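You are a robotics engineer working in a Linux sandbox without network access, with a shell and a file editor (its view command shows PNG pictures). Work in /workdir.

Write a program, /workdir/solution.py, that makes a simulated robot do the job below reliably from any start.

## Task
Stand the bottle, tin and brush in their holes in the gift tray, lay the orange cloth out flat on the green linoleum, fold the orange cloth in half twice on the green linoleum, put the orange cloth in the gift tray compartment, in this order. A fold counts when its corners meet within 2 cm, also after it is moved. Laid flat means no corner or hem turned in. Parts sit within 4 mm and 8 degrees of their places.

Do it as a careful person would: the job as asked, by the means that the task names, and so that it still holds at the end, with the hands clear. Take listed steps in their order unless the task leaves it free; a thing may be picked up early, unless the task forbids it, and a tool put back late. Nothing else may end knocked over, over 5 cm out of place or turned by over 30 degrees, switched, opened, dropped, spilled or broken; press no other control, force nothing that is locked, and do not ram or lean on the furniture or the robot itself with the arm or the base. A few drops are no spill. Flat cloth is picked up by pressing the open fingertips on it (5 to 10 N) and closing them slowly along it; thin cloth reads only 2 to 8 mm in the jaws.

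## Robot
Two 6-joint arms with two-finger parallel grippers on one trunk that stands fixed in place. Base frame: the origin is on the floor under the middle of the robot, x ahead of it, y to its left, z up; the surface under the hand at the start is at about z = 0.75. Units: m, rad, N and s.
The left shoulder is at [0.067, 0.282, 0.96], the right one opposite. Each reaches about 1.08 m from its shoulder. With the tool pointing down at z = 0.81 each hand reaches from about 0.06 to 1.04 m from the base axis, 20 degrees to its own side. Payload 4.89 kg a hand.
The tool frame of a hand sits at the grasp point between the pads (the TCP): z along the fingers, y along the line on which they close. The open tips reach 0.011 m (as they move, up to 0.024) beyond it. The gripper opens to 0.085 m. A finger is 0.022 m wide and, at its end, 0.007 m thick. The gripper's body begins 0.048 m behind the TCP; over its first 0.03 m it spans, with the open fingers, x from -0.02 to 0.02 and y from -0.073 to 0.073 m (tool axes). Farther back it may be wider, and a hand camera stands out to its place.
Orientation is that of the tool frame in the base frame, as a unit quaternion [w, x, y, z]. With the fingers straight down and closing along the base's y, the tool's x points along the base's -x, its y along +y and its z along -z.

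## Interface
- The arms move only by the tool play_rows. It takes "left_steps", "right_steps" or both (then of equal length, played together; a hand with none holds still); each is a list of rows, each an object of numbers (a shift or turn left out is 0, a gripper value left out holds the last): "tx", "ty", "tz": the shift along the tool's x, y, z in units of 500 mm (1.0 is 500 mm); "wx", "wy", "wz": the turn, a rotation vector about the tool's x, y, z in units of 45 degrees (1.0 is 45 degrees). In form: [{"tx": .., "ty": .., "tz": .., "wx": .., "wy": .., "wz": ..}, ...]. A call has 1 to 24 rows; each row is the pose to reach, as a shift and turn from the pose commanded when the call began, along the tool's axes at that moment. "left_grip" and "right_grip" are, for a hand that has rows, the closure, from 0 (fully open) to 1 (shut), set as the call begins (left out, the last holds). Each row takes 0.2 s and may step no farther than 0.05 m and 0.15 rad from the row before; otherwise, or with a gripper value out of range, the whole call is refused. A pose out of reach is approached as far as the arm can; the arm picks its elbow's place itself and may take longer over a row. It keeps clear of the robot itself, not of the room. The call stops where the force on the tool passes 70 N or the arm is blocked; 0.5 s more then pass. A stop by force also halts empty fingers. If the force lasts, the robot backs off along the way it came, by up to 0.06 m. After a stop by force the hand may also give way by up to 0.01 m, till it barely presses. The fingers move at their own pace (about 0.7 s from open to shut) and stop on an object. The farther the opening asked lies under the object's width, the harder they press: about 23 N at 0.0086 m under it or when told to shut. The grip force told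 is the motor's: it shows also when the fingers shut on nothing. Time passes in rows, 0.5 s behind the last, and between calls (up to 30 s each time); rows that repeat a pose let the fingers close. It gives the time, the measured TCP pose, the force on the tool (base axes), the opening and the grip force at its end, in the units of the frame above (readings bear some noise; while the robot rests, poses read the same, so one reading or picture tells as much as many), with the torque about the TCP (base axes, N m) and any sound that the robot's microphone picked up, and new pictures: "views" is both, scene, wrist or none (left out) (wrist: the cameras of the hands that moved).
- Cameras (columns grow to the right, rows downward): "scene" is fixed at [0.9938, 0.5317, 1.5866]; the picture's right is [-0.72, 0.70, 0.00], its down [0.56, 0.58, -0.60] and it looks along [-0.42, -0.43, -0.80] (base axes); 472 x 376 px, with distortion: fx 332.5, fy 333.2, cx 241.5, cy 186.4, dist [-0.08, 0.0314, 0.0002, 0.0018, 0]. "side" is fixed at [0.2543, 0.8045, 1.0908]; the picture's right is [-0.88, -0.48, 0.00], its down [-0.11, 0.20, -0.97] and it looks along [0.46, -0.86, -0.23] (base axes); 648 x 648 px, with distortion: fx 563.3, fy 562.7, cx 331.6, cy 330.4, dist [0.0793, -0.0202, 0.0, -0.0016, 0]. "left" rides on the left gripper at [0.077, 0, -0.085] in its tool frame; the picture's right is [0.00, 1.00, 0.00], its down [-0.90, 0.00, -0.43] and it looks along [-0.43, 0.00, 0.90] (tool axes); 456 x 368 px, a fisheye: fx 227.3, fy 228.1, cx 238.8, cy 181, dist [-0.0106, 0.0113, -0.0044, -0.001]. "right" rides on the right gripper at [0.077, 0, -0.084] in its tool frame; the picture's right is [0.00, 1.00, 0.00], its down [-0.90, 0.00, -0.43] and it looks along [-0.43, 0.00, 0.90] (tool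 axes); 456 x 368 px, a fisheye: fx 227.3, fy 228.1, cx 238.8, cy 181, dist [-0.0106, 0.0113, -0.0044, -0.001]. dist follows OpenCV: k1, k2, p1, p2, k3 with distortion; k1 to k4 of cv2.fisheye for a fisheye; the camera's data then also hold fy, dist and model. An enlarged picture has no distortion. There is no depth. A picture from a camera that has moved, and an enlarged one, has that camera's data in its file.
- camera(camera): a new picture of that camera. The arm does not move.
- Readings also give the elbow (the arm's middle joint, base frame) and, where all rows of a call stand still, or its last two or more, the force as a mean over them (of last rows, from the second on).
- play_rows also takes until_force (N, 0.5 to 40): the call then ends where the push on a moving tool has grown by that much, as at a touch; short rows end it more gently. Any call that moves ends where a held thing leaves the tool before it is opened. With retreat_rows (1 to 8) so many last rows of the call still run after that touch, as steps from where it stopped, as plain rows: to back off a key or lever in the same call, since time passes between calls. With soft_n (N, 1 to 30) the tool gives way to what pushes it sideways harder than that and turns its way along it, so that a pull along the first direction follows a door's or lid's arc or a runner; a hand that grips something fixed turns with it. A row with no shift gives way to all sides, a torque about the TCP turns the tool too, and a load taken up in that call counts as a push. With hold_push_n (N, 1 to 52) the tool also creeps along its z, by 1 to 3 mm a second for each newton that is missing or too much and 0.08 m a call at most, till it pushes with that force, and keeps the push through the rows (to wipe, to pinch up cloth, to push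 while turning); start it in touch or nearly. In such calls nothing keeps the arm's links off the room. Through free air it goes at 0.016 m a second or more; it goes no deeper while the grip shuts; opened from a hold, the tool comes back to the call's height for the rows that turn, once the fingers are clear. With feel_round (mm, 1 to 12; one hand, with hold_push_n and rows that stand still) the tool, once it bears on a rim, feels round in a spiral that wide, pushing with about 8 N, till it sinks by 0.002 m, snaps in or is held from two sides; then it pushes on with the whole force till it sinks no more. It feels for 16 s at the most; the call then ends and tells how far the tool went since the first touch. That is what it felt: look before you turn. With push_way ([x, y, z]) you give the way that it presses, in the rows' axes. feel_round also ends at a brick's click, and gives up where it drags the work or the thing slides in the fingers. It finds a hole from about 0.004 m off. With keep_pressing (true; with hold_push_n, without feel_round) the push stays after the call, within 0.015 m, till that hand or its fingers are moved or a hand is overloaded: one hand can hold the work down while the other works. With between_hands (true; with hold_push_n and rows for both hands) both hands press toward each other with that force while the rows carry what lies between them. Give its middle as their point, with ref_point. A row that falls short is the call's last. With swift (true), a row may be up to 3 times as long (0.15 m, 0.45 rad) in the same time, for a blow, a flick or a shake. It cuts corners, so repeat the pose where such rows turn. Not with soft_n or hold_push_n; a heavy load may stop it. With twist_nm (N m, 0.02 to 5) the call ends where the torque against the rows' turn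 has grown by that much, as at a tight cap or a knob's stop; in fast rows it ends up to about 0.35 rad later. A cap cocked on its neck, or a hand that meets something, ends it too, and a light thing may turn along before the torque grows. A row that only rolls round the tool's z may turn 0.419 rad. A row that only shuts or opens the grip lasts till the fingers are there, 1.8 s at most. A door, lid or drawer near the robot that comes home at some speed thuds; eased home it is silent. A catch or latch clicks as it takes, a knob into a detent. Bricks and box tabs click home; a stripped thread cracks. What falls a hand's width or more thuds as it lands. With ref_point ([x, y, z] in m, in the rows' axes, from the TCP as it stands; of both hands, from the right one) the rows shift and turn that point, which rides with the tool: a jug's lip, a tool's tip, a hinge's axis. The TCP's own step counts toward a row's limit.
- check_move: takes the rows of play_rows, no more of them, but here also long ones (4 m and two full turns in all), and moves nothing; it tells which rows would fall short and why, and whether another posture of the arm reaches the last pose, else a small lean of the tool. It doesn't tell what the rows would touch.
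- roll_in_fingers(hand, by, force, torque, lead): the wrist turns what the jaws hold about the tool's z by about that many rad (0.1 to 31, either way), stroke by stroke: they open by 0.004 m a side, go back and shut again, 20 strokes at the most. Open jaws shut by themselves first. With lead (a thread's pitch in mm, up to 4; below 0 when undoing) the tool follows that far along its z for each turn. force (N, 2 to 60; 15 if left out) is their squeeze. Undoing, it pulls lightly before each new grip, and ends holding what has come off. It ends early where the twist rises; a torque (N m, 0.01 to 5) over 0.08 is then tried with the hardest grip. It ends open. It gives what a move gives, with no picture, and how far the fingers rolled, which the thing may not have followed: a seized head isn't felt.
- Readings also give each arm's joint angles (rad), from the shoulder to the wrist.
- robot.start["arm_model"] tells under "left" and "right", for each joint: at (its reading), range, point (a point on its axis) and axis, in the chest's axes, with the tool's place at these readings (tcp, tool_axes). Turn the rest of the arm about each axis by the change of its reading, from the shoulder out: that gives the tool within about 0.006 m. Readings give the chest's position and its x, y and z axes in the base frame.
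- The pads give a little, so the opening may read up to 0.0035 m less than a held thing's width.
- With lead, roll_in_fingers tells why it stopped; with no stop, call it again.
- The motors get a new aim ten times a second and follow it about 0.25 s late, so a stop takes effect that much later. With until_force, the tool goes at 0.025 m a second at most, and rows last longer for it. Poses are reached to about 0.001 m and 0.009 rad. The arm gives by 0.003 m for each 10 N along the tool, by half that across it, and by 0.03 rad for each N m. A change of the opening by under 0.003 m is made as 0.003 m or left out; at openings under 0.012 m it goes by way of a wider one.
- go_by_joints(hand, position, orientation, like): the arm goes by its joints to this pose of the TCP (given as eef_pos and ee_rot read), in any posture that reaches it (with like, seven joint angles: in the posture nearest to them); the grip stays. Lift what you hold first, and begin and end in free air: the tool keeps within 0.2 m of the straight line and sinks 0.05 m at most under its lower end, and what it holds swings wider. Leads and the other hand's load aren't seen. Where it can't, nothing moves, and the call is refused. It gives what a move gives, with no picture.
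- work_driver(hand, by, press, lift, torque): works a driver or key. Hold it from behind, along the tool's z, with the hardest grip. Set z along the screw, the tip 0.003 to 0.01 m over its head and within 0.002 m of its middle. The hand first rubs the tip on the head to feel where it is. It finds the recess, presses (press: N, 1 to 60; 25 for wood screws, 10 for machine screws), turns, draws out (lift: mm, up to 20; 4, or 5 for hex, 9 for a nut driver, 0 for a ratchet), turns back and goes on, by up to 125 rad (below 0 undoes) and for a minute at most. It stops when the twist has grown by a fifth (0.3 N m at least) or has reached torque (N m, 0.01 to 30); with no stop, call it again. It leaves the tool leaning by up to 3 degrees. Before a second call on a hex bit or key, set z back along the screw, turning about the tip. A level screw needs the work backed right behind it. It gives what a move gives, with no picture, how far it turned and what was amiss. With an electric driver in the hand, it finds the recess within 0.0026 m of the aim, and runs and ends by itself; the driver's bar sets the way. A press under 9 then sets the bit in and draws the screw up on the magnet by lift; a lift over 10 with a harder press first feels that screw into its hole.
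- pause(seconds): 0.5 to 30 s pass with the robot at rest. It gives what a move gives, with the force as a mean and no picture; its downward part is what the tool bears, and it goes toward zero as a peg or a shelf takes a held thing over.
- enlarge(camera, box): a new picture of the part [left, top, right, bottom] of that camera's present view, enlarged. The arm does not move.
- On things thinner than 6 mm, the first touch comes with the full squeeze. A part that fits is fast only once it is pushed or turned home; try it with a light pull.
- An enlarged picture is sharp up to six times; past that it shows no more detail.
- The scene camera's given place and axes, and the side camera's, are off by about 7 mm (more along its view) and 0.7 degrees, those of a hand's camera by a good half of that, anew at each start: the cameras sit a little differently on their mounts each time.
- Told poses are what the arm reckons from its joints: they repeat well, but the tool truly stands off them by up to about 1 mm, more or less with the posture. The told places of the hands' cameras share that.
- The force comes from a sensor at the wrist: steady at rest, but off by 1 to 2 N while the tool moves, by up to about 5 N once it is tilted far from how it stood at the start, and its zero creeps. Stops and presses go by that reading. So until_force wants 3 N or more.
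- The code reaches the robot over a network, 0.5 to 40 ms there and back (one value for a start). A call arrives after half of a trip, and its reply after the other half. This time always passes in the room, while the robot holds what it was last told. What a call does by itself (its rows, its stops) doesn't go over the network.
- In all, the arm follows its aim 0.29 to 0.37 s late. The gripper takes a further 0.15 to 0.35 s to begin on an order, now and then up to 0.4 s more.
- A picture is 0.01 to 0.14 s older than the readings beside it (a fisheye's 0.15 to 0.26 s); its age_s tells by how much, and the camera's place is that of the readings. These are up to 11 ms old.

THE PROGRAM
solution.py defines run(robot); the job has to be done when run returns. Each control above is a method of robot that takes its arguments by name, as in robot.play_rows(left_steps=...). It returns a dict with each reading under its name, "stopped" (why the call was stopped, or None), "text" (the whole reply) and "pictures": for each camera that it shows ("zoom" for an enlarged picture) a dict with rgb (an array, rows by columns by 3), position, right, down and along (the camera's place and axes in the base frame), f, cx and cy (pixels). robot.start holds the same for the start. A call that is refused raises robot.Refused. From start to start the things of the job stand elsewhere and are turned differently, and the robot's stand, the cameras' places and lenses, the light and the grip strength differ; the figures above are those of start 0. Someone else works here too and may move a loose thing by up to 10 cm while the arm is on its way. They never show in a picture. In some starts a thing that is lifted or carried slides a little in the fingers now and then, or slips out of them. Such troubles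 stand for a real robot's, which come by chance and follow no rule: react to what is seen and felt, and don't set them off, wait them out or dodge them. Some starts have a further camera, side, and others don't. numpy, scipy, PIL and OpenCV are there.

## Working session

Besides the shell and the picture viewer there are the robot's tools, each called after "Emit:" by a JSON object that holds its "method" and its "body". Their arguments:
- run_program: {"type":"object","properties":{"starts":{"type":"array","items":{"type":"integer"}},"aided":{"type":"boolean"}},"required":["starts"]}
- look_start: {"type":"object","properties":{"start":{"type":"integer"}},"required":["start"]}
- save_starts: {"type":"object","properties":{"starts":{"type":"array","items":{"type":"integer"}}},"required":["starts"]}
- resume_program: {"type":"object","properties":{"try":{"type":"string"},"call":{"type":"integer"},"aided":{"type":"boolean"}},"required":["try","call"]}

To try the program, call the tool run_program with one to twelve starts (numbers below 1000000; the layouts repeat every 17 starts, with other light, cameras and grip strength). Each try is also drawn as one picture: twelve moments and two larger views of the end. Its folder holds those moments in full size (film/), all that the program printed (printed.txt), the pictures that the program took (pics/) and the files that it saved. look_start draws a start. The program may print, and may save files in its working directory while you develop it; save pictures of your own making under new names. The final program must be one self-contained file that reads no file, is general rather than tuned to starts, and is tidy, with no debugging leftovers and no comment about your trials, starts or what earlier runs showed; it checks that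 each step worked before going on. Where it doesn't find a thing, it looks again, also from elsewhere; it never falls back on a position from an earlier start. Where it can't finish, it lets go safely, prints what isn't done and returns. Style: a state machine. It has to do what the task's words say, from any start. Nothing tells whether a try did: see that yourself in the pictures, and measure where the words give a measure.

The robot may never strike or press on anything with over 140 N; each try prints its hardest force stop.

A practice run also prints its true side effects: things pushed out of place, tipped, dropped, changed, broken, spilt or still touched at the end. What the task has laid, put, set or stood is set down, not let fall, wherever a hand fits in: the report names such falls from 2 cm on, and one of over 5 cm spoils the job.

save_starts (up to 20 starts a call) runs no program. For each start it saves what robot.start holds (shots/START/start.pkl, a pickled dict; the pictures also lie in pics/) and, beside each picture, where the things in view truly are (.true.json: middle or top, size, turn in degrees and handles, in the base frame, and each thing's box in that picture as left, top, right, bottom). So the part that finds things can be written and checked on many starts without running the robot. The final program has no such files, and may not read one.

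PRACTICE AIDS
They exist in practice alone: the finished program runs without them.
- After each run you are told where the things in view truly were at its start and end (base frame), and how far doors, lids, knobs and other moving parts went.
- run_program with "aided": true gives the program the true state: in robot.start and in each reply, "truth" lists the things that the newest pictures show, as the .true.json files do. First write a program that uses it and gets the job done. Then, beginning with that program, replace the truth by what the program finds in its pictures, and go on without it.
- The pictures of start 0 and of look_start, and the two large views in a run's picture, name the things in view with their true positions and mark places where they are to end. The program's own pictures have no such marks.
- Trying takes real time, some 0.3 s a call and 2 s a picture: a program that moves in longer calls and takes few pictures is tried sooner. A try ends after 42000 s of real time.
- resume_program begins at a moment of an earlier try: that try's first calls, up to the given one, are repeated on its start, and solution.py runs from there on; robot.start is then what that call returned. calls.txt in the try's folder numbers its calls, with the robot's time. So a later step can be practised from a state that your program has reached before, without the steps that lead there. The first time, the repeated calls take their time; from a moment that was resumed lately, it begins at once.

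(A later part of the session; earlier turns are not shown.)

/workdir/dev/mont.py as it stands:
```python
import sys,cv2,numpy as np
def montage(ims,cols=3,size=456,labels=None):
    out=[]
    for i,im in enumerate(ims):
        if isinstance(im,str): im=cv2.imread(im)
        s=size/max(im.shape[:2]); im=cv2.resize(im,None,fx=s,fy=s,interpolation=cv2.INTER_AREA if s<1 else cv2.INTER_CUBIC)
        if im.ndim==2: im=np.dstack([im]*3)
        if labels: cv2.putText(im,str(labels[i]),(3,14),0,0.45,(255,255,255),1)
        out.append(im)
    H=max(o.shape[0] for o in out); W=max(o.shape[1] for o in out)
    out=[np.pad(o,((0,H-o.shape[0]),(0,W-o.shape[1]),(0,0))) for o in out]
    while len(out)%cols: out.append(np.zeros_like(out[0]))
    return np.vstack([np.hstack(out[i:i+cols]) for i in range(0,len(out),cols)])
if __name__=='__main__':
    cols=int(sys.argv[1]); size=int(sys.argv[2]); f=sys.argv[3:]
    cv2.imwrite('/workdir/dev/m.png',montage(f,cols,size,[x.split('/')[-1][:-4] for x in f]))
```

```bash
cd /workdir/dev; cat parts.py devutil2.py p1.py clothvis.py lib.py
```

```text
# ---------------------------------------------------------------- the tray and its parts

# Height, depth of the hole, height of the finger tips in the grasp, and the grasps: (turn against the thing, width).
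PARTS = {
    "bottle": dict(height=0.089, depth=0.022, tips=0.030, grasps=[(0, 0.035)]),
    "tin": dict(height=0.03, depth=0.014, tips=0.017, grasps=[(0, 0.05)]),
    "brush": dict(height=0.04, depth=0.018, tips=0.024, grasps=[(0, 0.028), (np.pi / 2, 0.06)]),
}
CLOTH_PLACE = (-0.03, 0.038)
CLOTH = 0.28


class Tray:
    """Stands the parts in the gift tray and slides it about."""

    def __init__(self, bench):
        self.bench, self.arms, self.eyes, self.things = bench, bench.arms, bench.eyes, bench.things
        self.filled = []
        self.shifted = np.zeros(2)

    def seat(self, name):
        tray = self.things["tray"]
        return Pose(tray.world(HOLES[name][0]), tray.yaw, TRAY_TOP - PARTS[name]["depth"])

    def sight(self, pic):
        """Takes the tray's pose anew from a picture, if it is still about where it was."""
        pose, score = fit_edges("tray", pic, self.things["tray"], (0.008, 0.004, 0.002))
        if score > 0.5:
            self.things["tray"] = pose
            self.things.update({name: self.seat(name) for name in self.filled})
        return score > 0.5

    def find(self):
        if "tray" not in self.things or not self.sight(self.eyes.wide("right")):
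            self.bench.seek("tray")
            self.things.update({name: self.seat(name) for name in self.filled})

    @staticmethod
    def _hold(name, pose, yaw, pitch, width):
        """The tool's pose in a grasp of the part."""
        rot = tool(yaw, pitch)
        pad = at(pose.xy, pose.base + PARTS[name]["tips"] + 0.007 + 0.009 * abs(pitch))
        return pad - rot[:, 2] * (tip_reach(width) - 0.007), rot

    def _best_yaw(self, name, pose, grasp, pitch, spare, things):
        turn, width = grasp
        yaws = np.arange(-1.8, 1.81, 0.3)
        if name == "brush":
            yaws = [y for y in wrap(pose.yaw + turn + np.array([0, np.pi])) if abs(y) < 2.2]

        def worth(yaw):
            pos, rot = self._hold(name, pose, yaw, pitch, width)
            reach = self.arms.spare_reach("right", pos + UP * 0.05, rot)
            return min(self.bench.room("right", pos, rot, width + spare, things), 2 * reach) - 0.001 * abs(yaw)

        return max((worth(yaw), yaw) for yaw in yaws)

    def _plan(self, name):
        """The roomiest way to take a part and set it in: grasp, pitch and the tool's yaw at the part."""
        plans = []
        for pitch in (0, 0.15, -0.15, 0.3, 0.45):
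            for rank, grasp in enumerate(PARTS[name]["grasps"]):
                take = self._best_yaw(name, self.things[name], grasp, pitch, 0.024, self.bench.others(name))
                give = self._best_yaw(name, self.seat(name), grasp, pitch, 0.012, self.bench.others(name, "tray"))
                plans.append((min(take[0], give[0]) - 0.02 * abs(pitch) - 0.004 * rank, grasp, pitch, take[1]))
            if max(plans)[0] > 0.011:
                break
        return max(plans)[1:]

    def _measure(self, name, yaw=0.0):
        """Looks straight down on a part for its exact pose."""
        for _ in range(4):
            guess, top = self.things[name], PARTS[name]["height"]
            self.bench.travel(FULL_OPENING, right=self.bench.overhead("right", guess.xy, TABLE + top + 0.19, yaw))
            pic = self.eyes.close("right", guess.xy, 0.055, guess.base + top)
            if self.bench.spot(name, [pic], guess.xy, 0.025, guess.base):
                self.things[name], score = fit_edges(name, pic, self.things[name], (0.003, 0.0015))
                if score > 0.5:
                    return
            elif not self.bench.spot(name, [self.eyes.wide("right")], guess.xy, 0.15):
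                self.bench.seek(name)
        raise Trouble(f"the {name} does not show clearly")

    def take(self, name):
        """Grasps a part; gives the grasp and the tool's pitch."""
        arms, part = self.arms, PARTS[name]
        if name not in self.things:
            self.bench.seek(name)
        self._measure(name, np.clip(self._plan(name)[2], -1.5, 1.5))
        grasp, pitch, yaw = self._plan(name)
        pose, width = self.things[name], grasp[1]
        pos, rot = self._hold(name, pose, yaw, pitch, width)
        self.bench.travel(min(width + 0.024, FULL_OPENING), right=(pos + UP * (part["height"] - part["tips"] + 0.015), rot))
        still, score = locate(name, [dict(self.eyes.wide("right"))], pose.xy, 0.012, pose.base, 0.001)
        if score < 0.3 or norm(still.xy - pose.xy) > 0.005:
            raise Trouble(f"the {name} has been moved")
        self.bench.move(dict(right=(pos, rot)), step=0.02, until_force=6)
        arms.grip(["right"], width - 0.012)
        if abs(arms.opening("right") - width) > 0.005:
            raise Trouble(f"the {name} is not in the fingers")
        return grasp, pitch

    def set_in(self, name, grasp, pitch):
        """Carries the part to its hole and lowers it in."""
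        arms, depth, width = self.arms, PARTS[name]["depth"], grasp[1]
        load = skin(name, self.things[name])
        load = np.c_[(load[:, :3] - arms.pos("right")) @ arms.rot("right"), load[:, 3]]
        for _ in range(3):
            yaw = self._best_yaw(name, self.seat(name), grasp, pitch, 0.012, self.bench.others(name, "tray"))[1]
            pos, rot = self._hold(name, self.seat(name), yaw, pitch, width)
            carried = np.c_[arms.pos("right") + load[:, :3] @ arms.rot("right").T, load[:, 3]]
            stops = self.bench.route("right", pos + UP * (depth + 0.02), rot, load=carried, ignore=[name])
            self.bench.move(*stops, step=0.04)
            before = self.things["tray"]
            if not self.sight(self.eyes.wide("right")):
                if not self.bench.spot("tray", [self.eyes.wide("right")], before.xy, 0.14):
                    break
                self.things.update({other: self.seat(other) for other in self.filled})
            elif norm(self.things["tray"].xy - before.xy) < 0.01:
                self.sight(self.eyes.close("right", self.seat(name).xy, 0.09, TRAY_TOP))
                yaw += (self.things["tray"].yaw - before.yaw) * (name == "brush")
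                return self._sink(name, *self._hold(name, self.seat(name), yaw, pitch, width), width)
        raise Trouble("the tray does not show clearly")

    def _sink(self, name, pos, rot, width):
        arms, depth = self.arms, PARTS[name]["depth"]
        push = dict(push_way=[float(v) for v in rot.T @ -UP])
        self.bench.move(dict(right=(pos + UP * (depth + 0.012), rot)), step=0.02)
        arms.go(dict(right=(pos - UP * 0.01, rot)), step=0.004, until_force=4)
        if arms.pos("right")[2] > pos[2] + 0.004:
            arms.grip(["right"], None, 3, hold_push_n=9, feel_round=5, **push)
        if arms.pos("right")[2] > pos[2] + depth * 0.6 + 0.002:
            raise Trouble(f"the {name} does not go into its hole")
        arms.grip(["right"], width + 0.012)
        self.things[name] = self.seat(name)
        self.bench.move(dict(right=(arms.pos("right") + UP * (PARTS[name]["height"] - PARTS[name]["tips"] + 0.02), None)), step=0.03)

    def check(self, name):
        """Looks whether the part stands in its hole."""
        self._measure(name, np.clip(yaw_of(self.arms.rot("right")), -1.5, 1.5))
        self.find()
        pose, seat = self.things[name], self.seat(name)
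        if norm(pose.xy - seat.xy) > 0.0035 or name == "brush" and abs(wrap(pose.yaw - seat.yaw, np.pi)) > 0.12:
            raise Trouble(f"the {name} does not stand in its hole")
        self.filled.append(name)

    def _free_shift(self, wanted):
        """The shortest free slide after which the tray stands as wanted; failing that, the one that comes nearest."""
        tray, things = self.things["tray"], self.bench.others("tray", *self.filled)
        rim_balls = skin("tray", tray)[::2]
        need = min(0.015, clearance(rim_balls, things) - 0.002)
        best = (wanted(tray), np.zeros(2))
        for angle in np.radians(range(0, 360, 10)):
            for length in np.arange(0.01, 0.24, 0.01):
                shift = way(angle) * length
                balls = rim_balls + (*shift, 0, 0)
                if clearance(balls, things) < need or balls[:, 0].min() < self.bench.lino[0] - LINO:
                    break
                cost = wanted(Pose(tray.xy + shift, tray.yaw)) + 0.05 * length
                best = min(best, (cost, shift), key=lambda option: option[0])
        return best[1]

    def shift_for_reach(self):
        def short(tray):
            return max(0, 0.012 - min(self.arms.spare_reach("right", at(tray.world(middle), 0.85), tool())
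                                      for middle, _ in HOLES.values()))
        return self._free_shift(short) if short(self.things["tray"]) > 0.008 else np.zeros(2)

    def shift_for_cloth(self):
        place, points = self.bench.on_lino(*CLOTH_PLACE), rim(TRAY_HALF, spacing=0.01)[0] * 1.02
        points = np.vstack([points, lattice([(-h, h) for h in TRAY_HALF], 1)])

        def crowding(tray):
            reach = self.arms.spare_reach("right", at(tray.world(COMPARTMENT[0]), 0.82), tool())
            return max(0, 0.05 - outside(tray.world(points), (CLOTH / 2, CLOTH / 2), place).min()) + max(0, -reach)
        return self._free_shift(crowding) if crowding(self.things["tray"]) > 0.012 else np.zeros(2)

    def slide(self, shift):
        """Takes the tray by a wall of its compartment and slides it over the table."""
        arms, tray = self.arms, self.things["tray"]
        points, normals = rim(np.add(COMPARTMENT[1], 0.003), COMPARTMENT[0], 0.02)
        options = []
        for point, normal in zip(points, normals):
            if normal[1] >= 0 and abs(across(normal) @ (point - COMPARTMENT[0])) < 0.07:
                for pitch in (0, 0.25, -0.25):
                    yaw = wrap(heading(normal @ tray.axes) - np.pi / 2, np.pi)
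                    rot, xy = tool(yaw, pitch), tray.world(point)
                    pos = at(xy, TABLE + 0.014) - rot[:, 2] * tip_reach(0)
                    room = min(self.bench.room("right", pos + UP * 0.04, rot, 0.04, {}),
                               self.bench.room("right", pos, rot, 0.04, self.bench.others("tray")),
                               self.bench.room("right", pos + at(shift, 0), rot, 0.03, self.bench.others("tray", *self.filled)))
                    lever = abs(across(unit(shift)) @ (xy - tray.xy))
                    options.append((room - 0.1 * lever - 0.01 * abs(pitch), len(options), point, yaw, pitch))
        point, yaw, pitch = max(options)[2:]
        rot = tool(yaw, pitch)
        self.bench.travel(0.04, right=(at(tray.world(point), TRAY_TOP + 0.05) - rot[:, 2] * tip_reach(0), rot))
        if not self.sight(self.eyes.wide("right")):
            raise Trouble("the tray has been moved")
        tray = self.things["tray"]
        pos = at(tray.world(point), TABLE + 0.014) - rot[:, 2] * tip_reach(0)
        self.bench.move(dict(right=(pos + UP * 0.025, rot)))
        self.bench.move(dict(right=(pos, rot)), step=0.01, until_force=8)
        arms.grip(["right"], 0)
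        if not 0.002 < arms.opening("right") < 0.011:
            raise Trouble("the tray's wall is not in the fingers")
        start = arms.pos("right")
        arms.go(dict(right=(start + at(shift, 0), None)), step=0.014)
        went = (arms.pos("right") - start)[:2]
        arms.grip(["right"], 0.03)
        self.things["tray"] = Pose(tray.xy + went, tray.yaw)
        self.things.update({name: self.seat(name) for name in self.filled})
        self.bench.move(dict(right=(arms.pos("right") + UP * 0.07, None)))
        self.find()
        self.shifted += self.things["tray"].xy - tray.xy

import pickle
np.set_printoptions(precision=3,suppress=True,linewidth=200)
_L=np.array([[0.5717, 0.3119], [0.5701, 0.2628], [0.5339, 0.1709], [0.5731, 0.3537], [0.5213, 0.2053], [0.659, 0.3645], [0.5023, 0.2487], [0.5265, 0.3383], [0.5378, 0.1563], [0.5463, 0.1248], [0.523, 0.2002], [0.5354, 0.166], [0.5997, 0.2222], [0.5335, 0.1715], [0.5541, 0.083], [0.5757, 0.2309], [0.5512, 0.1]])
def layout(s): return int(np.argmin(np.linalg.norm(_L-np.array(s['left_eef_pos'][:2]),axis=1)))
def thing(r,name):
    for x in r.get('truth',[]):
        if x['name']==name: return x
_n=[0]
def keep(tag,**d):
    _n[0]+=1; pickle.dump(d,open('d%03d_%s.pkl'%(_n[0],tag),'wb'))
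_log=open('log.txt','w')
def log(*a): print(*a,file=_log,flush=True)
_ARM={'left': {'at': [-0.05114, 0.03787, 0.0, 1.64009, 1.67761, 1.57027, -0.05271], 'range': [[-2.96706, 2.96706], [-1.65806, 1.95477], [0.0, 0.0], [0.03491, 2.86234], [-1.15192, 4.76475], [-2.96706, 2.96706], [-3.05433, 3.05433]], 'point': [[0.06, 0.42, 0.0], [0.0671, 0.2822, 0.0], [0.0671, 0.2822, 0.0], [0.0765, 0.4138, 0.4247], [0.4657, 0.4338, 0.3827], [0.4722, 0.3069, 0.3827], [0.572, 0.312, 0.2827]], 'axis': [[0.0, 0.0, -1.0], [-0.0512, 0.9987, 0.0], [0.0, 0.0, 0.0], [-0.0512, 0.9987, 0.0], [0.0512, -0.9987, 0.0], [0.9987, 0.0512, -0.0005], [0.0004, 0.0005, 1.0]], 'slides': [False, False, False, False, False, False, False], 'tcp': [0.572, 0.3119, 0.1406], 'tool_axes': [[-1.0, 0.0015, 0.0004], [0.0015, 1.0, -0.0005], [-0.0004, -0.0005, -1.0]]}, 'right': {'at': [-0.00297, 0.24365, 0.0, 1.44251, 1.68686, 1.57027, -0.00349], 'range': [[-2.96706, 2.96706], [-1.65806, 1.95477], [0.0, 0.0], [0.03491, 2.86234], [-1.15192, 4.76475], [-2.96706, 2.96706], [-3.05433, 3.05433]], 'point': [[0.06, -0.42, 0.0], [0.0604, -0.282, 0.0], [0.0604, -0.282, 0.0], [0.1626, -0.4133, 0.4124], [0.5519, -0.4144, 0.3673], [0.5523, -0.2874, 0.3673], [0.6524, -0.2877, 0.2674]], 'axis': [[0.0, 0.0, 1.0], [0.0029, 1.0, 0.0], [0.0, 0.0, 0.0], [0.0029, 1.0, 0.0], [-0.0029, -1.0, 0.0], [-1.0, 0.0029, -0.0007], [0.0007, 0.0005, -1.0]], 'slides': [False, False, False, False, False, False, False], 'tcp': [0.6525, -0.2876, 0.1254], 'tool_axes': [[-1.0, -0.0005, -0.0007], [-0.0005, 1.0, 0.0005], [0.0007, 0.0005, -1.0]]}}

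def run(robot):
    import traceback
    B=Bench(robot); T=Tray(B); A=B.arms; out=[]
    N={'tray':'oak gift tray','bottle':'oil bottle','tin':'beeswax tin','brush':'wax brush','scrap':'scrap tray','chair':'doll chair'}
    TR={t['name']:t for t in robot.start.get('truth',[])}
    oc=A.call
    def call(name,**a):
        r=oc(name,**a)
        for t in r.get('truth') or []: TR[t['name']]=t
        if name=='play_rows': log('  %.1f'%r['time'],{k:v for k,v in a.items() if 'steps' not in k},A.pos('right').round(4),A.force('right').round(1),round(A.opening('right'),4),r['right_grasp_force'],r.get('stopped'), r['text'].split('\n')[0][:300] if 'feel_round' in a else '')
        return r
    A.call=call
    for f in('wide','close'):
        def w(*a,_f=getattr(B.eyes,f),_n=f):
            p=_f(*a); keep(_n+a[0],pic=p,truth=list(TR.values())); return p
        setattr(B.eyes,f,w)
    global fit_edges,locate
    fe,lo=fit_edges,locate
    def err(n,p): return ((p.xy-TR[N[n]]['centre'][:2])*1000).round(1),round(np.degrees(wrap(p.yaw-np.radians(TR[N[n]]['yaw']),np.pi)),1)
    def fit_edges(n,*a):
        p,q=fe(n,*a); log('fit',n,_n[0],'%.2f z%.4f'%(q,getattr(fit_edges,'level',0)),*(err(n,p) if N.get(n) in TR else [p.xy])); return p,q
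    def locate(n,*a,**k):
        p,q=lo(n,*a,**k); log('loc',n,_n[0],'%.2f'%q,*(err(n,p) if N.get(n) in TR else [p.xy])); return p,q
    try:
        B.find_lino(); B.survey(); log('lino',B.lino,B.eyes.fix); T.find()
        s=T.shift_for_reach(); log('shift',s)
        if norm(s)>0: T.slide(s)
        for n in PARTS:
            for i in range(3):
                try:
                    g=T.take(n); log('took',n,g); T.set_in(n,*g); T.check(n); log('DONE',n,TR[N[n]],TR[N['tray']]); break
                except Trouble as e:
                    out.append(str(e)); log('TROUBLE',e); A.grip(['right'],0.085); A.go(dict(right=(A.pos('right')+UP*0.1,None))); T.find()
        s=T.shift_for_cloth(); log('shift',s); out.append(str(s))
        if norm(s)>0: T.slide(s)
        log('shifted',T.shifted)
        if norm(T.shifted)>0.02: T.slide(-T.shifted)
    except Exception as e:
        log(traceback.format_exc()); out.append(repr(e)[:150])
    print(T.filled,out)


def cloth_mask(plan, cast=0.0):
    red, yellow, bright = np.moveaxis(tints(plan.rgb), -1, 0)
    red = red - cast
    weak = ((red > 0.27) & (bright > 3.5) & plan.seen).astype(np.uint8)
    weak = cv2.morphologyEx(weak, cv2.MORPH_CLOSE, np.ones((3, 3), np.uint8))
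    labels, count = ndimage.label(weak)
    if not count:
        return weak > 0
    score = ndimage.sum((red > 0.42) & (yellow > 0.55), labels, np.arange(1, count + 1))
    return ndimage.binary_fill_holes(labels == 1 + int(np.argmax(score)))


def outline(plan, mask, spacing=0.001):
    """The mask's border as evenly spaced points, with the inside on their left."""
    border = max(cv2.findContours(mask.astype(np.uint8), cv2.RETR_EXTERNAL, cv2.CHAIN_APPROX_NONE)[0], key=len)
    line = ndimage.gaussian_filter1d(plan.place(border[:, 0]), 1.0, axis=0, mode="wrap")
    if np.sum(line[:, 0] * np.roll(line[:, 1], -1) - line[:, 1] * np.roll(line[:, 0], -1)) < 0:
        line = line[::-1]
    line = np.vstack([line, line[:1]])
    run = np.r_[0, np.cumsum(np.linalg.norm(np.diff(line, axis=0), axis=1))]
    s = np.arange(0, run[-1], spacing)
    return np.c_[np.interp(s, run, line[:, 0]), np.interp(s, run, line[:, 1])]


def fit_line(points):
    middle = points.mean(0)
    direction = np.linalg.svd(points - middle, full_matrices=False)[2][0]
    return middle, direction * np.sign(direction @ (points[-1] - points[0]))


def straight_run(line, index, sense, slack=0.004):
    """How many points from index on the outline stays near a straight chord."""
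    best = 8
    for count in range(12, min(300, len(line) // 2), 4):
        part = line[(index + sense * np.arange(3, count)) % len(line)]
        if np.abs((part - part[0]) @ across(unit(part[-1] - part[0]))).max() > slack * (0.5 + count / 150):
            break
        best = count
    return best


def find_corners(line):
    ahead, behind = np.roll(line, -12, 0) - line, line - np.roll(line, 12, 0)
    turn = np.arctan2(behind[:, 0] * ahead[:, 1] - behind[:, 1] * ahead[:, 0], np.sum(ahead * behind, 1))
    corners = []
    for i in np.flatnonzero((turn > 0.7) & (turn == ndimage.maximum_filter1d(turn, 21, mode="wrap"))):
        runs = [straight_run(line, i, sense) for sense in (1, -1)]
        (a, u), (b, v) = [fit_line(line[(i + sense * np.arange(3, min(run, 30))) % len(line)])
                          for sense, run in zip((1, -1), runs)]
        tip = a + u * np.linalg.lstsq(np.c_[u, -v], b - a, rcond=None)[0][0]
        blunt = float(np.linalg.norm(line - tip, axis=1).min())
        corners.append(dict(index=int(i), xy=tip if blunt < 0.004 else line[i], hems=(u, v), inward=unit(u + v), blunt=blunt,
                            runs=(runs[0] / 1000, runs[1] / 1000), angle=float(np.arccos(np.clip(u @ v, -1, 1)))))
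    return corners
import sys,glob,pickle,re,os
for _f in ('core','calib','things','bench','parts','clothvis'): exec(open('/workdir/dev/%s.py'%_f).read())
from mont import montage
np.set_printoptions(precision=3,suppress=True,linewidth=220)
def get(run,start,n):
    return pickle.load(open(glob.glob('/workdir/runs/%s_start%s/d%03d_*.pkl'%(run,start,n))[0],'rb'))
def every(run,tags='.*'):
    for d in sorted(glob.glob(f'/workdir/runs/{run}_start*'),key=lambda d:int(d.split('start')[-1])):
        for f in sorted(glob.glob(d+'/d*.pkl')):
            b=os.path.basename(f)
            if re.fullmatch(tags,b[5:-4]): yield int(d.split('start')[-1]),int(b[1:4]),b[5:-4],pickle.load(open(f,'rb'))
def show(ims,cols,size,labels=None): cv2.imwrite('/workdir/dev/m.png',montage([np.ascontiguousarray(i[...,::-1]) if i.ndim==3 else i for i in ims],cols,size,labels))
```

```bash
cd /workdir; cat dev/b1.py; cat dev/expbase.py
```

```text
class Exp:
    def __init__(s,robot):
        s.A=A=Arms(robot); s.k=layout(robot.start); s.mount={}
        for h in HANDS:
            p=robot.start['pictures'][h]; R=A.rot(h)
            s.mount[h]=dict(p,position=R.T@(p['position']-A.pos(h)),**{a:R.T@p[a] for a in('right','down','along')})
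        s.cast={}
    def cam(s,h):
        m=s.mount[h]; R=s.A.rot(h)
        return dict(m,position=s.A.pos(h)+R@m['position'],**{a:R@m[a] for a in('right','down','along')})
    def zoom(s,h,c,half,tag,z=0.752):
        half=np.broadcast_to(half,2)
        g=np.array([[c[0]+i*half[0],c[1]+j*half[1],z] for i in(-1,0,1) for j in(-1,0,1)])
        u=project(s.cam(h),g); lo=np.maximum(u.min(0),[40,0]); hi=np.minimum(u.max(0),[430,300])
        r=s.A.call('enlarge',camera=h,box=[int(lo[0]),int(lo[1]),int(hi[0]),int(hi[1])])
        pic=r['pictures']['zoom']; t=thing(r,'orange cloth')
        keep(tag,pic=pic,truth=r.get('truth'),c=np.array(c),half=half,hand=h,pos=s.A.pos(h),rot=s.A.rot(h))
        return pic,t
    def look(s,h,c,half,tag):
        pic,t=s.zoom(h,c,half,tag); P=Plan(pic,c,half,0.752); m=cloth_mask(P,-0.02); L=outline(P,m)
        s.oc=np.array(t['own_corners']); s.t=t
        log(tag,s.A.last['time'],s.oc.tolist(),t['lies_open'],t['top_z'],'area',m.sum()/1e6)
        return P,m,L,find_corners(L)
    def view(s,h,c,z=1.05):
        p=at(c,z); R=tool(); b=s.A.links[h]['base']
        while s.A.spare_reach(h,p,R)<0.015: p[:2]-=0.01*unit((p-b)[:2])
        return p,R
    def corner(s,C,i,default):
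        xy=s.oc[i,:2]
        near=[c for c in C if norm(c['xy']-xy)<0.014 and 1.0<c['angle']<2.1]
        if near: return dict(min(near,key=lambda c:norm(c['xy']-xy)),xy=xy,seen=True)
        d=unit(default); return dict(xy=xy,inward=d,hems=(unit(d-across(d)),unit(d+across(d))),seen=False)
    def pinch(s,jobs,tag,w,shift=True,fast=False,f=7):
        """jobs: hand -> (inner finger xy, inward, sign)"""
        A=s.A; hs=list(jobs); P={};R={}
        for h,(q,d,sg) in jobs.items():
            yaw=wrap(heading(d*sg)-np.pi/2); c=q-d*w/2
            for pitch in (0,0.1,0.2,0.3,0.4,0.5):
                opts=[tool(yaw,pitch*e) for e in(1,-1)]
                pos=[at(c,0.751+0.011*np.sin(pitch))-r[:,2]*tip_reach(w) for r in opts]
                sp=[A.spare_reach(h,p+UP*0.05,r) for p,r in zip(pos,opts)]; i=int(np.argmax(sp))
                if sp[i]>0.008: break
            P[h],R[h]=pos[i],opts[i]; log('  plan',h,c,'yaw',yaw,'pitch',pitch,sp[i])
        A.go({h:(P[h]+UP*0.08,R[h]) for h in hs},opening=w)
        A.go({h:(P[h]+UP*0.02,R[h]) for h in hs},dict(step=0.009,**{h:(P[h]+UP*0.003,R[h]) for h in hs}))
        A.grip(hs,w,2,hold_push_n=f); log('  press',A.last['time'],[(A.tips(h),A.force(h)) for h in hs],A.last.get('stopped'))
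        ws=[0] if fast else list(np.linspace(w,0,4)[1:]); now=w
        for ww in ws:
            n=3 if fast else 1
            a={h+'_steps':A._rows(h,[(A.pos(h)+at(jobs[h][1],0)*(now-ww)/2*shift*min(k+1,n)/n,A.rot(h)) for k in range(n+1)]) for h in hs}
            A.call('play_rows',**a,**A._grips(hs,ww),hold_push_n=f); now=ww
            log('  close',A.last['time'],[(A.tips(h),A.force(h),A.opening(h),A.last[h+'_grasp_force']) for h in hs],A.last.get('stopped'))
        A.go({h:(A.pos(h)+UP*0.012,None) for h in hs},opening=0)
        ok={h:A.opening(h)>0.0005 for h in hs}
        log(tag,'pinched',[(A.opening(h),A.last[h+'_grasp_force']) for h in hs]); s.res.append('%s:%s'%(tag,','.join('%.1f'%(A.opening(h)*1000) for h in hs)))
        return ok
    def corner_job(s,c,h,mode,a,toward=None):
        if mode=='diag': d=c['inward']; q=c['xy']+d*a
        else:
            i=int(np.argmax([u@toward for u in c['hems']])); d=c['hems'][i]; q=c['xy']+d*a+c['hems'][1-i]*0.016
        return q,d,(-1 if h=='left' else 1)
    def side(s,tag):
        try:
            r=s.A.call('camera',camera='side'); t=thing(r,'orange cloth'); keep(tag,pic=r['pictures']['side'],truth=r.get('truth'))
            if t: log(tag,t['own_corners'])
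        except Exception as e: log(e)
    def stretch(s,tag,far=0.03):
        A=s.A; d0=norm(A.pos('left')-A.pos('right')); u=unit(A.pos('left')-A.pos('right'))
        r=A.go(dict(left=(A.pos('left')+u*far,None),step=0.003),until_force=3)
        log(tag,'stretch',d0,norm(A.pos('left')-A.pos('right')),A.force('left'),A.force('right'),A.opening('left'),A.opening('right'),bool(r.get('stopped')))
    def pair(s,mid,z,d,Rs,back=0.0):
        return {h:(at([mid[0],mid[1]+sg*d/2],z)-Rs[h][:,2]*0.0245,Rs[h]) for h,sg in(('left',1),('right',-1))}
    def run(s):
        A=s.A; k=s.k; st=A.robot.start; s.res=[]
        lino=np.array(thing(st,'green linoleum')['top']); xl,yl=lino[:2]
        tray=np.array(thing(st,'oak gift tray')['centre']); c=np.array(thing(st,'orange cloth')['centre'])
        mode=('diag','hem')[k%2]; a=(0.045,0.04)[k%2]; w=a+(0.012,-0.004,0.025)[k%3]; fast=k%4==3
        log(mode,a,w,fast)
        park=(np.array([0.55,yl-0.25,1.05]),tool())
        # calibration views and the heap
        for yaw,z in((1.0,1.0),(-1.0,1.08),(0,1.06)):
            pr=np.array([0.70,yl-0.30,max(z,1.04)]); pl=np.array([c[0]+0.01,c[1],z-0.04])
            A.go(dict(left=(pl,tool(yaw)),right=(pr,tool(yaw))))
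            s.zoom('right',pr,0.2,'calR'); s.zoom('left',c,0.15,'calL')
        s.zoom('right',tray,0.19,'tray')
        for tries in range(3):
            P,m,L,C=s.look('left',c,0.17,'heap')
            cn=s.corner(C,2,[0.7,-0.7])
            if s.pinch({'left':s.corner_job(cn,'left',mode,a,[0,-1])},'C2',w+0.012*tries,fast=fast and not tries)['left']: break
            A.go(dict(left=s.view('left',c,1.0)),opening=0.085)
        else: return
        anchor=2; RL=tool(0 if mode=='diag' else -0.3); x0=xl-0.06
        for rnd in range(3):
            p=A.pos('left')
            A.go(dict(left=(at([p[0]-0.03,p[1]-0.03],1.0),None),right=park),dict(left=(at([x0,yl],1.15),RL)),step=0.04)
            s.side('hang')
            A.go(dict(left=(at([x0,yl+0.12],1.07),RL)),dict(left=(at([x0,yl+0.39],0.80),RL),right=s.view('right',[x0,yl+0.1])),step=0.035)
            P,m,L,C=s.look('right',[x0,yl+0.18],(0.16,0.24),'kite'); s.zoom('right',[x0,yl+0.08],0.11,'tip')
            i0=int(np.argmax(np.linalg.norm(L-A.pos('left')[:2],axis=1))); best=None
            for sense in(1,-1):
                i=(i0+sense*85)%len(L); seg=L[(i+np.arange(-14,15))%len(L)]; d=across(fit_line(seg)[1])
                sc=abs(across(unit(L[i0]-A.pos('left')[:2]))@(L[i]-L[i0]))
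                if best is None or sc>best[0]: best=(sc,L[i],d)
            _,e,d=best
            if not s.pinch({'right':(e+d*0.033,d,1)},'P',0.033+max(w-a,0.008)+0.01*rnd)['right']:
                A.go(dict(right=(A.pos('right')+UP*0.1,None)),opening=0.085); continue
            pl,pr=A.tips('left'),A.tips('right'); d=norm(pl-pr); turn=np.pi/2-heading(pl-pr)
            Rs={h:spin(UP*turn)@A.rot(h) for h in HANDS}; ym=yl+0.14
            A.go(s.pair([0.58,ym],1.02,d-0.01,Rs),step=0.035); s.stretch('P',0.05); s.side('two')
            d=norm(A.tips('left')-A.tips('right'))-0.006
            A.go(s.pair([0.66,ym],0.90,d,Rs),s.pair([xl+0.05,ym],0.775,d,Rs),step=0.03)
            A.grip(['right'],0.04,2)
            A.go(dict(right=(A.pos('right')+UP*0.06,None)),dict(right=s.view('right',[xl-0.05,yl+0.08])))
            A.grip(['right'],0.085,2)
            P,m,L,C=s.look('right',[xl-0.04,yl+0.13],(0.19,0.22),'wedge')
            opts=[s.corner(C,i,[1,0]) for i in(1,3)]; opts=[o for o in opts if o['seen']]
            if not opts: s.res.append('noadj'); continue
            cn=min(opts,key=lambda o:o['xy'][0])
            u=unit(A.tips('left')[:2]-cn['xy'])
            if not s.pinch({'right':s.corner_job(cn,'right',mode,a,u)},'C3',w+0.01*rnd,fast=fast and not rnd)['right']:
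                A.go(dict(right=(A.pos('right')+UP*0.1,None)),opening=0.085); continue
            break
        else: return
        for rnd in range(3):
            pl,pr=A.tips('left'),A.tips('right'); d=norm(pl-pr); ym=yl+0.075
            Rs={'left':tool(0.785 if mode=='diag' else 0),'right':tool(-0.785 if mode=='diag' else 0)}
            Rs={h:leaned(Rs[h],[1,0],0.5) for h in HANDS}
            mid=(pl+pr)/2; u=unit(pl-pr)
            A.go({h:(A.pos(h)+UP*0.1,None) for h in HANDS},s.pair([xl+0.11,ym],1.03,d-0.012,Rs),step=0.035); s.stretch('flat',0.035); s.side('curtain')
            d=norm(A.tips('left')-A.tips('right'))-0.005
            A.go(s.pair([xl+0.06,ym],0.955,d,Rs),s.pair([xl-0.09,ym],0.80,d,Rs),s.pair([xl-0.135,ym],0.765,d,Rs),step=0.03)
            A.grip(HANDS,0.035,2)
            A.go({h:(A.pos(h)-A.rot(h)[:,2]*0.05+UP*0.02,None) for h in HANDS},dict(left=s.view('left',[xl-0.03,ym]),right=(np.array([0.6,yl-0.25,1.0]),tool())))
            A.grip(HANDS,0.085,2)
            P,m,L,C=s.look('left',[xl-0.04,ym],0.18,'flat'); s.res.append('open%.2f'%s.t['lies_open'])
            ctr=s.oc[:,:2].mean(0); sides=np.linalg.norm(s.oc-np.roll(s.oc,1,0),axis=1); log(sides)
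            if sides.min()>0.22 and s.t['lies_open']>0.85: break
            cs=[s.corner(C,i,ctr-s.oc[i,:2]) for i in range(4)]
            prs=[(i,(i+1)%4) for i in range(4) if cs[i]['seen'] and cs[(i+1)%4]['seen'] and norm(cs[i]['xy']-cs[(i+1)%4]['xy'])>0.2]
            if not prs: return
            i,j=max(prs,key=lambda p:abs(s.oc[p[0],1]-s.oc[p[1],1])); 
            if s.oc[i,1]<s.oc[j,1]: i,j=j,i
            u=unit(cs[j]['xy']-cs[i]['xy'])
            ok=s.pinch({'left':s.corner_job(cs[i],'left',mode,a,u),'right':s.corner_job(cs[j],'right',mode,a,-u)},'re',w)
            if not all(ok.values()): return
        else: return
        # first fold
        order=np.argsort(s.oc[:,0]); near=sorted(order[:2],key=lambda i:-s.oc[i,1]); far=sorted(order[2:],key=lambda i:-s.oc[i,1])
        fm=('diag','perp','hem')[(k//2)%3]; tilt=(0.8,0.4)[(k//6)%2]; log('fold',fm,tilt); s.res.append('%s/%.1f'%(fm,tilt))
        ex=unit(s.oc[near,:2].mean(0)-s.oc[far,:2].mean(0)); ey=unit(s.oc[far[1],:2]-s.oc[far[0],:2]); jobs={}
        for h,i,sg in(('left',0,1),('right',1,-1)):
            cn=dict(xy=s.oc[far[i],:2],inward=unit(ex+sg*ey),hems=(ex,sg*ey))
            jobs[h]=s.corner_job(cn,h,'diag' if fm=='diag' else 'hem',0.045 if fm=='diag' else 0.036,ex if fm=='perp' else sg*ey)
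        ww=(0.045 if fm=='diag' else 0.036)+(w-a)
        ok=s.pinch(jobs,'F1',ww)
        if not all(ok.values()): return
        s.fold({h:(jobs[h][0],s.oc[far[i],:2],s.oc[near[i],:2]) for h,i in(('left',0),('right',1))},ex,tilt,'f1')
        A.go(dict(left=s.view('left',[xl-0.08,ym],1.0),right=(np.array([0.6,yl-0.25,1.0]),tool())),opening=0.085)
        P,m,L,C=s.look('left',[xl-0.08,ym],0.17,'fold1')
        s.res.append('err %s'%[(s.oc[far[i]]-s.oc[near[i]]).round(3).tolist() for i in(0,1)])
        # second fold
        rect=cv2.minAreaRect((L*1000).astype(np.float32)); B=cv2.boxPoints(rect)/1000; B=B[np.argsort(B[:,1])]
        e0,e1=B[:2].mean(0),B[2:].mean(0); u=unit(e1-e0); off=-abs(across(u))*np.array([1,0])*(0,0.02)[k%2]
        q=e0+off+u*0.04
        if not s.pinch({'left':(q,u,1)},'F2',0.04+max(w-a,0.008))['left']: return
        s.fold({'left':(q,e0+off,e1+off)},u,tilt,'f2')
        A.go(dict(left=s.view('left',[xl-0.1,ym+0.06],0.97)),opening=0.085)
        P,m,L,C=s.look('left',[xl-0.1,ym+0.05],0.13,'fold2')
        s.res.append('spread %.3f'%max(norm(p-q) for p in s.oc for q in s.oc))
        # carry
        B=cv2.boxPoints(cv2.minAreaRect((L*1000).astype(np.float32)))/1000; ctr=B.mean(0); stack=s.oc[:,:2].mean(0)
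        cm=('mid','spine','corner','middiag')[k%4]; s.res.append(cm)
        if cm=='mid': job=(ctr+u*0.04,u,1); ww=0.08; shift=False
        elif cm=='middiag': d=unit(ctr-stack); job=(ctr+d*0.02,d,-1); ww=0.08; shift=False
        elif cm=='spine': job=(ctr-u*0.02,u,1); ww=0.06; shift=True
        else: d=unit(ctr-stack); job=(stack+d*0.055,d,-1); ww=0.075; shift=True
        A.go(dict(left=(np.array([0.55,yl+0.45,1.05]),tool()),right=s.view('right',ctr,0.95)))
        if not s.pinch({'right':job},'carry',ww,shift=shift)['right']: return
        comp=thing(st,'gift tray compartment'); goal=np.array(comp['top'][:2]); rel=A.tips('right')[:2]-ctr
        turn=wrap(np.radians(comp['yaw'])-heading(u),np.pi/2); R=spin(UP*turn)@A.rot('right'); rel=(spin(UP*turn)@at(rel,0))[:2]
        g=goal+rel; drag=unit(rel)*(0.0 if cm=='mid' else 0.07)
        A.go(dict(right=(A.pos('right')+UP*0.15,None)),dict(right=(at(g-drag,0.90 if cm!='corner' else 0.93),R)),step=0.035); s.side('carried')
        A.go(dict(right=(at(g-drag*0.3,0.83),R)),dict(right=(at(g,0.79),R)),step=0.02)
        A.grip(['right'],0.05,3)
        A.go(dict(right=(A.pos('right')+UP*0.08,None)),dict(right=s.view('right',goal,1.0)))
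        A.grip(['right'],0.085,2)
        P,m,L,C=s.look('right',goal,0.13,'done')
        s.res.append('spread %.3f'%max(norm(p-q) for p in s.oc for q in s.oc))
    def fold(s,jobs,ex,tilt,tag):
        A=s.A; stops=[]; R0={h:A.rot(h) for h in jobs}
        for t in np.linspace(0,1,13)[1:]:
            stop={}
            for h,(q,c0,c1) in jobs.items():
                r=q-c0; end=c1+r-2*(r@ex)*ex; span=norm(end-q)
                xy=q+(end-q)*(1-np.cos(np.pi*t))/2; z=0.762+0.006*t+0.36*span*np.sin(np.pi*t)
                R=leaned(R0[h],-ex,tilt*t); stop[h]=(at(xy,z)-R[:,2]*0.0245,R)
            stops.append(stop)
        A.go(*stops,step=0.03); s.side(tag+'held')
        A.grip(list(jobs),0.03,2)
        A.go({h:(A.pos(h)-A.rot(h)[:,2]*0.04+at(ex,0)*0.015+UP*0.01,None) for h in jobs},{h:(A.pos(h)-A.rot(h)[:,2]*0.05+UP*0.08,None) for h in jobs},step=0.02)
def run(robot):
    E=Exp(robot)
    try: E.run()
    except Exception as e:
        import traceback; log(traceback.format_exc()); print(repr(e)[:200])
    print(' '.join(E.res))
class Exp:
    def __init__(s,robot):
        if 'arm_model' not in robot.start: robot.start['arm_model']=_ARM
        s.A=A=Arms(robot); s.k=layout(robot.start); s.mount={}
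        for h in HANDS:
            p=robot.start.get('pictures',{}).get(h)
            if p is None or 'model' not in p: p=robot.camera(camera=h)['pictures'][h]
            R=A.rot(h)
            s.mount[h]=dict(p,position=R.T@(p['position']-A.pos(h)),**{a:R.T@p[a] for a in('right','down','along')})
        s.cast={}
    def cam(s,h):
        m=s.mount[h]; R=s.A.rot(h)
        return dict(m,position=s.A.pos(h)+R@m['position'],**{a:R@m[a] for a in('right','down','along')})
    def zoom(s,h,c,half,tag,z=0.752):
        half=np.broadcast_to(half,2)
        g=np.array([[c[0]+i*half[0],c[1]+j*half[1],z] for i in(-1,0,1) for j in(-1,0,1)])
        u=project(s.cam(h),g); lo=np.maximum(u.min(0),[40,0]); hi=np.minimum(u.max(0),[430,300])
        r=s.A.call('enlarge',camera=h,box=[int(lo[0]),int(lo[1]),int(hi[0]),int(hi[1])])
        pic=r['pictures']['zoom']; t=thing(r,'orange cloth')
        keep(tag,pic=pic,truth=r.get('truth'),c=np.array(c),half=half,hand=h,pos=s.A.pos(h),rot=s.A.rot(h))
        return pic,t
    def look(s,h,c,half,tag):
        pic,t=s.zoom(h,c,half,tag); P=Plan(pic,c,half,0.752); m=cloth_mask(P,-0.02); L=outline(P,m)
        s.oc=np.array(t['own_corners']); s.t=t
        log(tag,s.A.last['time'],s.oc.tolist(),t['lies_open'],t['top_z'],'area',m.sum()/1e6)
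        return P,m,L,find_corners(L)
    def view(s,h,c,z=1.05):
        p=at(c,z); R=tool(); b=s.A.links[h]['base']
        while s.A.spare_reach(h,p,R)<0.015: p[:2]-=0.01*unit((p-b)[:2])
        return p,R
    def corner(s,C,i,default):
        xy=s.oc[i,:2]
        near=[c for c in C if norm(c['xy']-xy)<0.014 and 1.0<c['angle']<2.1]
        if near: return dict(min(near,key=lambda c:norm(c['xy']-xy)),xy=xy,seen=True)
        d=unit(default); return dict(xy=xy,inward=d,hems=(unit(d-across(d)),unit(d+across(d))),seen=False)
    def pinch(s,jobs,tag,w,shift=True,fast=False,f=7):
        """jobs: hand -> (inner finger xy, inward, sign)"""
        A=s.A; hs=list(jobs); P={};R={}
        for h,(q,d,sg) in jobs.items():
            yaw=wrap(heading(d*sg)-np.pi/2); c=q-d*w/2
            for pitch in (0,0.1,0.2,0.3,0.4,0.5):
                opts=[tool(yaw,pitch*e) for e in(1,-1)]
                pos=[at(c,0.751+0.011*np.sin(pitch))-r[:,2]*tip_reach(w) for r in opts]
                sp=[A.spare_reach(h,p+UP*0.05,r) for p,r in zip(pos,opts)]; i=int(np.argmax(sp))
                if sp[i]>0.008: break
            P[h],R[h]=pos[i],opts[i]; log('  plan',h,c,'yaw',yaw,'pitch',pitch,sp[i])
        A.go({h:(P[h]+UP*0.08,R[h]) for h in hs},opening=w)
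        A.go({h:(P[h]+UP*0.02,R[h]) for h in hs},dict(step=0.009,**{h:(P[h]+UP*0.003,R[h]) for h in hs}))
        A.grip(hs,w,2,hold_push_n=f); log('  press',A.last['time'],[(A.tips(h),A.force(h)) for h in hs],A.last.get('stopped'))
        ws=[0] if fast else list(np.linspace(w,0,4)[1:]); now=w
        for ww in ws:
            n=3 if fast else 1
            a={h+'_steps':A._rows(h,[(A.pos(h)+at(jobs[h][1],0)*(now-ww)/2*shift*min(k+1,n)/n,A.rot(h)) for k in range(n+1)]) for h in hs}
            A.call('play_rows',**a,**A._grips(hs,ww),hold_push_n=f); now=ww
            log('  close',A.last['time'],[(A.tips(h),A.force(h),A.opening(h),A.last[h+'_grasp_force']) for h in hs],A.last.get('stopped'))
        A.go({h:(A.pos(h)+UP*0.012,None) for h in hs},opening=0)
        ok={h:A.opening(h)>0.0005 for h in hs}
        log(tag,'pinched',[(A.opening(h),A.last[h+'_grasp_force']) for h in hs]); s.res.append('%s:%s'%(tag,','.join('%.1f'%(A.opening(h)*1000) for h in hs)))
        return ok
    def corner_job(s,c,h,mode,a,toward=None):
        if mode=='diag': d=c['inward']; q=c['xy']+d*a
        else:
            i=int(np.argmax([u@toward for u in c['hems']])); d=c['hems'][i]; q=c['xy']+d*a+c['hems'][1-i]*0.016
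        return q,d,(-1 if h=='left' else 1)
    def side(s,tag):
        try:
            r=s.A.call('camera',camera='side'); t=thing(r,'orange cloth'); keep(tag,pic=r['pictures']['side'],truth=r.get('truth'))
            if t: log(tag,t['own_corners'])
        except Exception as e: log(e)
    def stretch(s,tag,far=0.03):
        A=s.A; d0=norm(A.pos('left')-A.pos('right')); u=unit(A.pos('left')-A.pos('right'))
        r=A.go(dict(left=(A.pos('left')+u*far,None),step=0.003),until_force=3)
        log(tag,'stretch',d0,norm(A.pos('left')-A.pos('right')),A.force('left'),A.force('right'),A.opening('left'),A.opening('right'),bool(r.get('stopped')))
    def pair(s,mid,z,d,Rs,back=0.0):
        return {h:(at([mid[0],mid[1]+sg*d/2],z)-Rs[h][:,2]*0.0245,Rs[h]) for h,sg in(('left',1),('right',-1))}
```

View /workdir/start0/pics/000_scene.png

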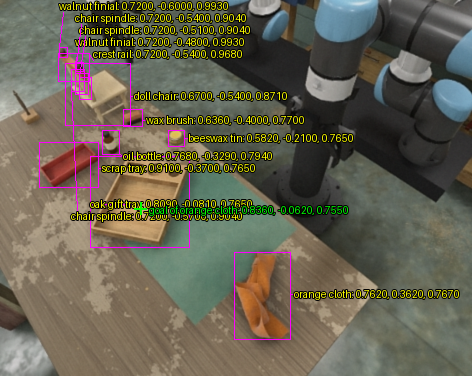

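```bash
cd /workdir; ls runs; ls runs/007_start4 | head -50; cat shots/0/*scene*.true.json 2>/dev/null | head -c 4000; ls shots/0 shots/0/pics; cat dev/mont.py dev/fake.py
```

```text
002_start0
003_start0
004_start10
004_start3
004_start5
004_start7
005_start7
006_start7
007_start0
007_start1
007_start10
007_start11
007_start2
007_start3
007_start4
007_start5
007_start6
007_start7
007_start8
007_start9
008_start4
009_start17
009_start18
009_start19
009_start20
009_start21
009_start22
009_start25
009_start27
009_start30
009_start31
calls.txt
d001_calR.pkl
d002_calL.pkl
d003_calR.pkl
d004_calL.pkl
d005_calR.pkl
d006_calL.pkl
d007_tray.pkl
d008_heap.pkl
d009_heap.pkl
d010_hang.pkl
d011_kite.pkl
d012_tip.pkl
d013_two.pkl
d014_wedge.pkl
d015_curtain.pkl
d016_flat.pkl
d017_f1held.pkl
d018_fold1.pkl
d019_f2held.pkl
d020_fold2.pkl
d021_carried.pkl
d022_done.pkl
film
film.png
log.txt
pics
printed.txt
solution.py
shots/0:
pics
start.pkl

shots/0/pics:
000_left.json
000_left.png
000_left.true.json
000_right.json
000_right.png
000_right.true.json
000_scene.json
000_scene.png
000_scene.true.json
000_side.json
000_side.png
000_side.true.json
import sys,cv2,numpy as np
def montage(ims,cols=3,size=456,labels=None):
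    out=[]
    for i,im in enumerate(ims):
        if isinstance(im,str): im=cv2.imread(im)
        s=size/max(im.shape[:2]); im=cv2.resize(im,None,fx=s,fy=s,interpolation=cv2.INTER_AREA if s<1 else cv2.INTER_CUBIC)
        if im.ndim==2: im=np.dstack([im]*3)
        if labels: cv2.putText(im,str(labels[i]),(3,14),0,0.45,(255,255,255),1)
        out.append(im)
    H=max(o.shape[0] for o in out); W=max(o.shape[1] for o in out)
    out=[np.pad(o,((0,H-o.shape[0]),(0,W-o.shape[1]),(0,0))) for o in out]
    while len(out)%cols: out.append(np.zeros_like(out[0]))
    return np.vstack([np.hstack(out[i:i+cols]) for i in range(0,len(out),cols)])
if __name__=='__main__':
    cols=int(sys.argv[1]); size=int(sys.argv[2]); f=sys.argv[3:]
    cv2.imwrite('/workdir/dev/m.png',montage(f,cols,size,[x.split('/')[-1][:-4] for x in f]))
"""a kinematic stand-in for the robot: catches slips of the pen before a real run. Pictures are the start's."""
import numpy as np
from scipy.spatial.transform import Rotation as Rot
class Fake:
    class Refused(Exception): pass
    def __init__(s,k):
        from col import load
        s.start,s.T=load(k); s.start['truth']=list(s.T.values()); s.s={a:b for a,b in s.start.items() if a not in('pictures','arm_model')}; s.widths=[]
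    def R(s,h): w,x,y,z=s.s[h+'_ee_rot']; return Rot.from_quat([x,y,z,w]).as_matrix()
    def play_rows(s,**k):
        m=3 if k.get('swift') else 1
        for h in('left','right'):
            if h+'_steps' not in k: assert h+'_grip' not in k,'grip without rows'; continue
            rows=k[h+'_steps']; assert 1<=len(rows)<=24; R=s.R(h); p=np.array(s.s[h+'_eef_pos']); pt=np.zeros(3); pr=Rot.identity()
            for r in rows:
                t=np.array([r.get(a,0) for a in('tx','ty','tz')])*.5; w=Rot.from_rotvec(np.array([r.get(a,0) for a in('wx','wy','wz')])*np.pi/4)
                assert np.linalg.norm(t-pt)<=.05*m and (pr.inv()*w).magnitude()<=.15*m; pt,pr=t,w
                if hasattr(s,'A') and s.A.spare_reach(h,p+R@t,R@w.as_matrix())<0: print('reach',h,p+R@t)
            s.s[h+'_eef_pos']=list(p+R@t); q=Rot.from_matrix(R@w.as_matrix()).as_quat(); s.s[h+'_ee_rot']=[q[3],*q[:3]]
            if h+'_grip' in k:
                w=0.0853*(1-k[h+'_grip']); s.s[h+'_width']=0.003 if w<0.001 else w+0.012*(len(rows)==1 and w<s.s[h+'_width']-0.02)
        s.s['time']+=len(rows)*.2+.5
        return dict(s.s,text='',stopped=None)
    def camera(s,camera): return dict(s.s,pictures={camera:dict(s.start['pictures'][camera])})
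    def enlarge(s,camera,box): return dict(s.s,pictures={'zoom':dict(s.start['pictures'][camera])})
```

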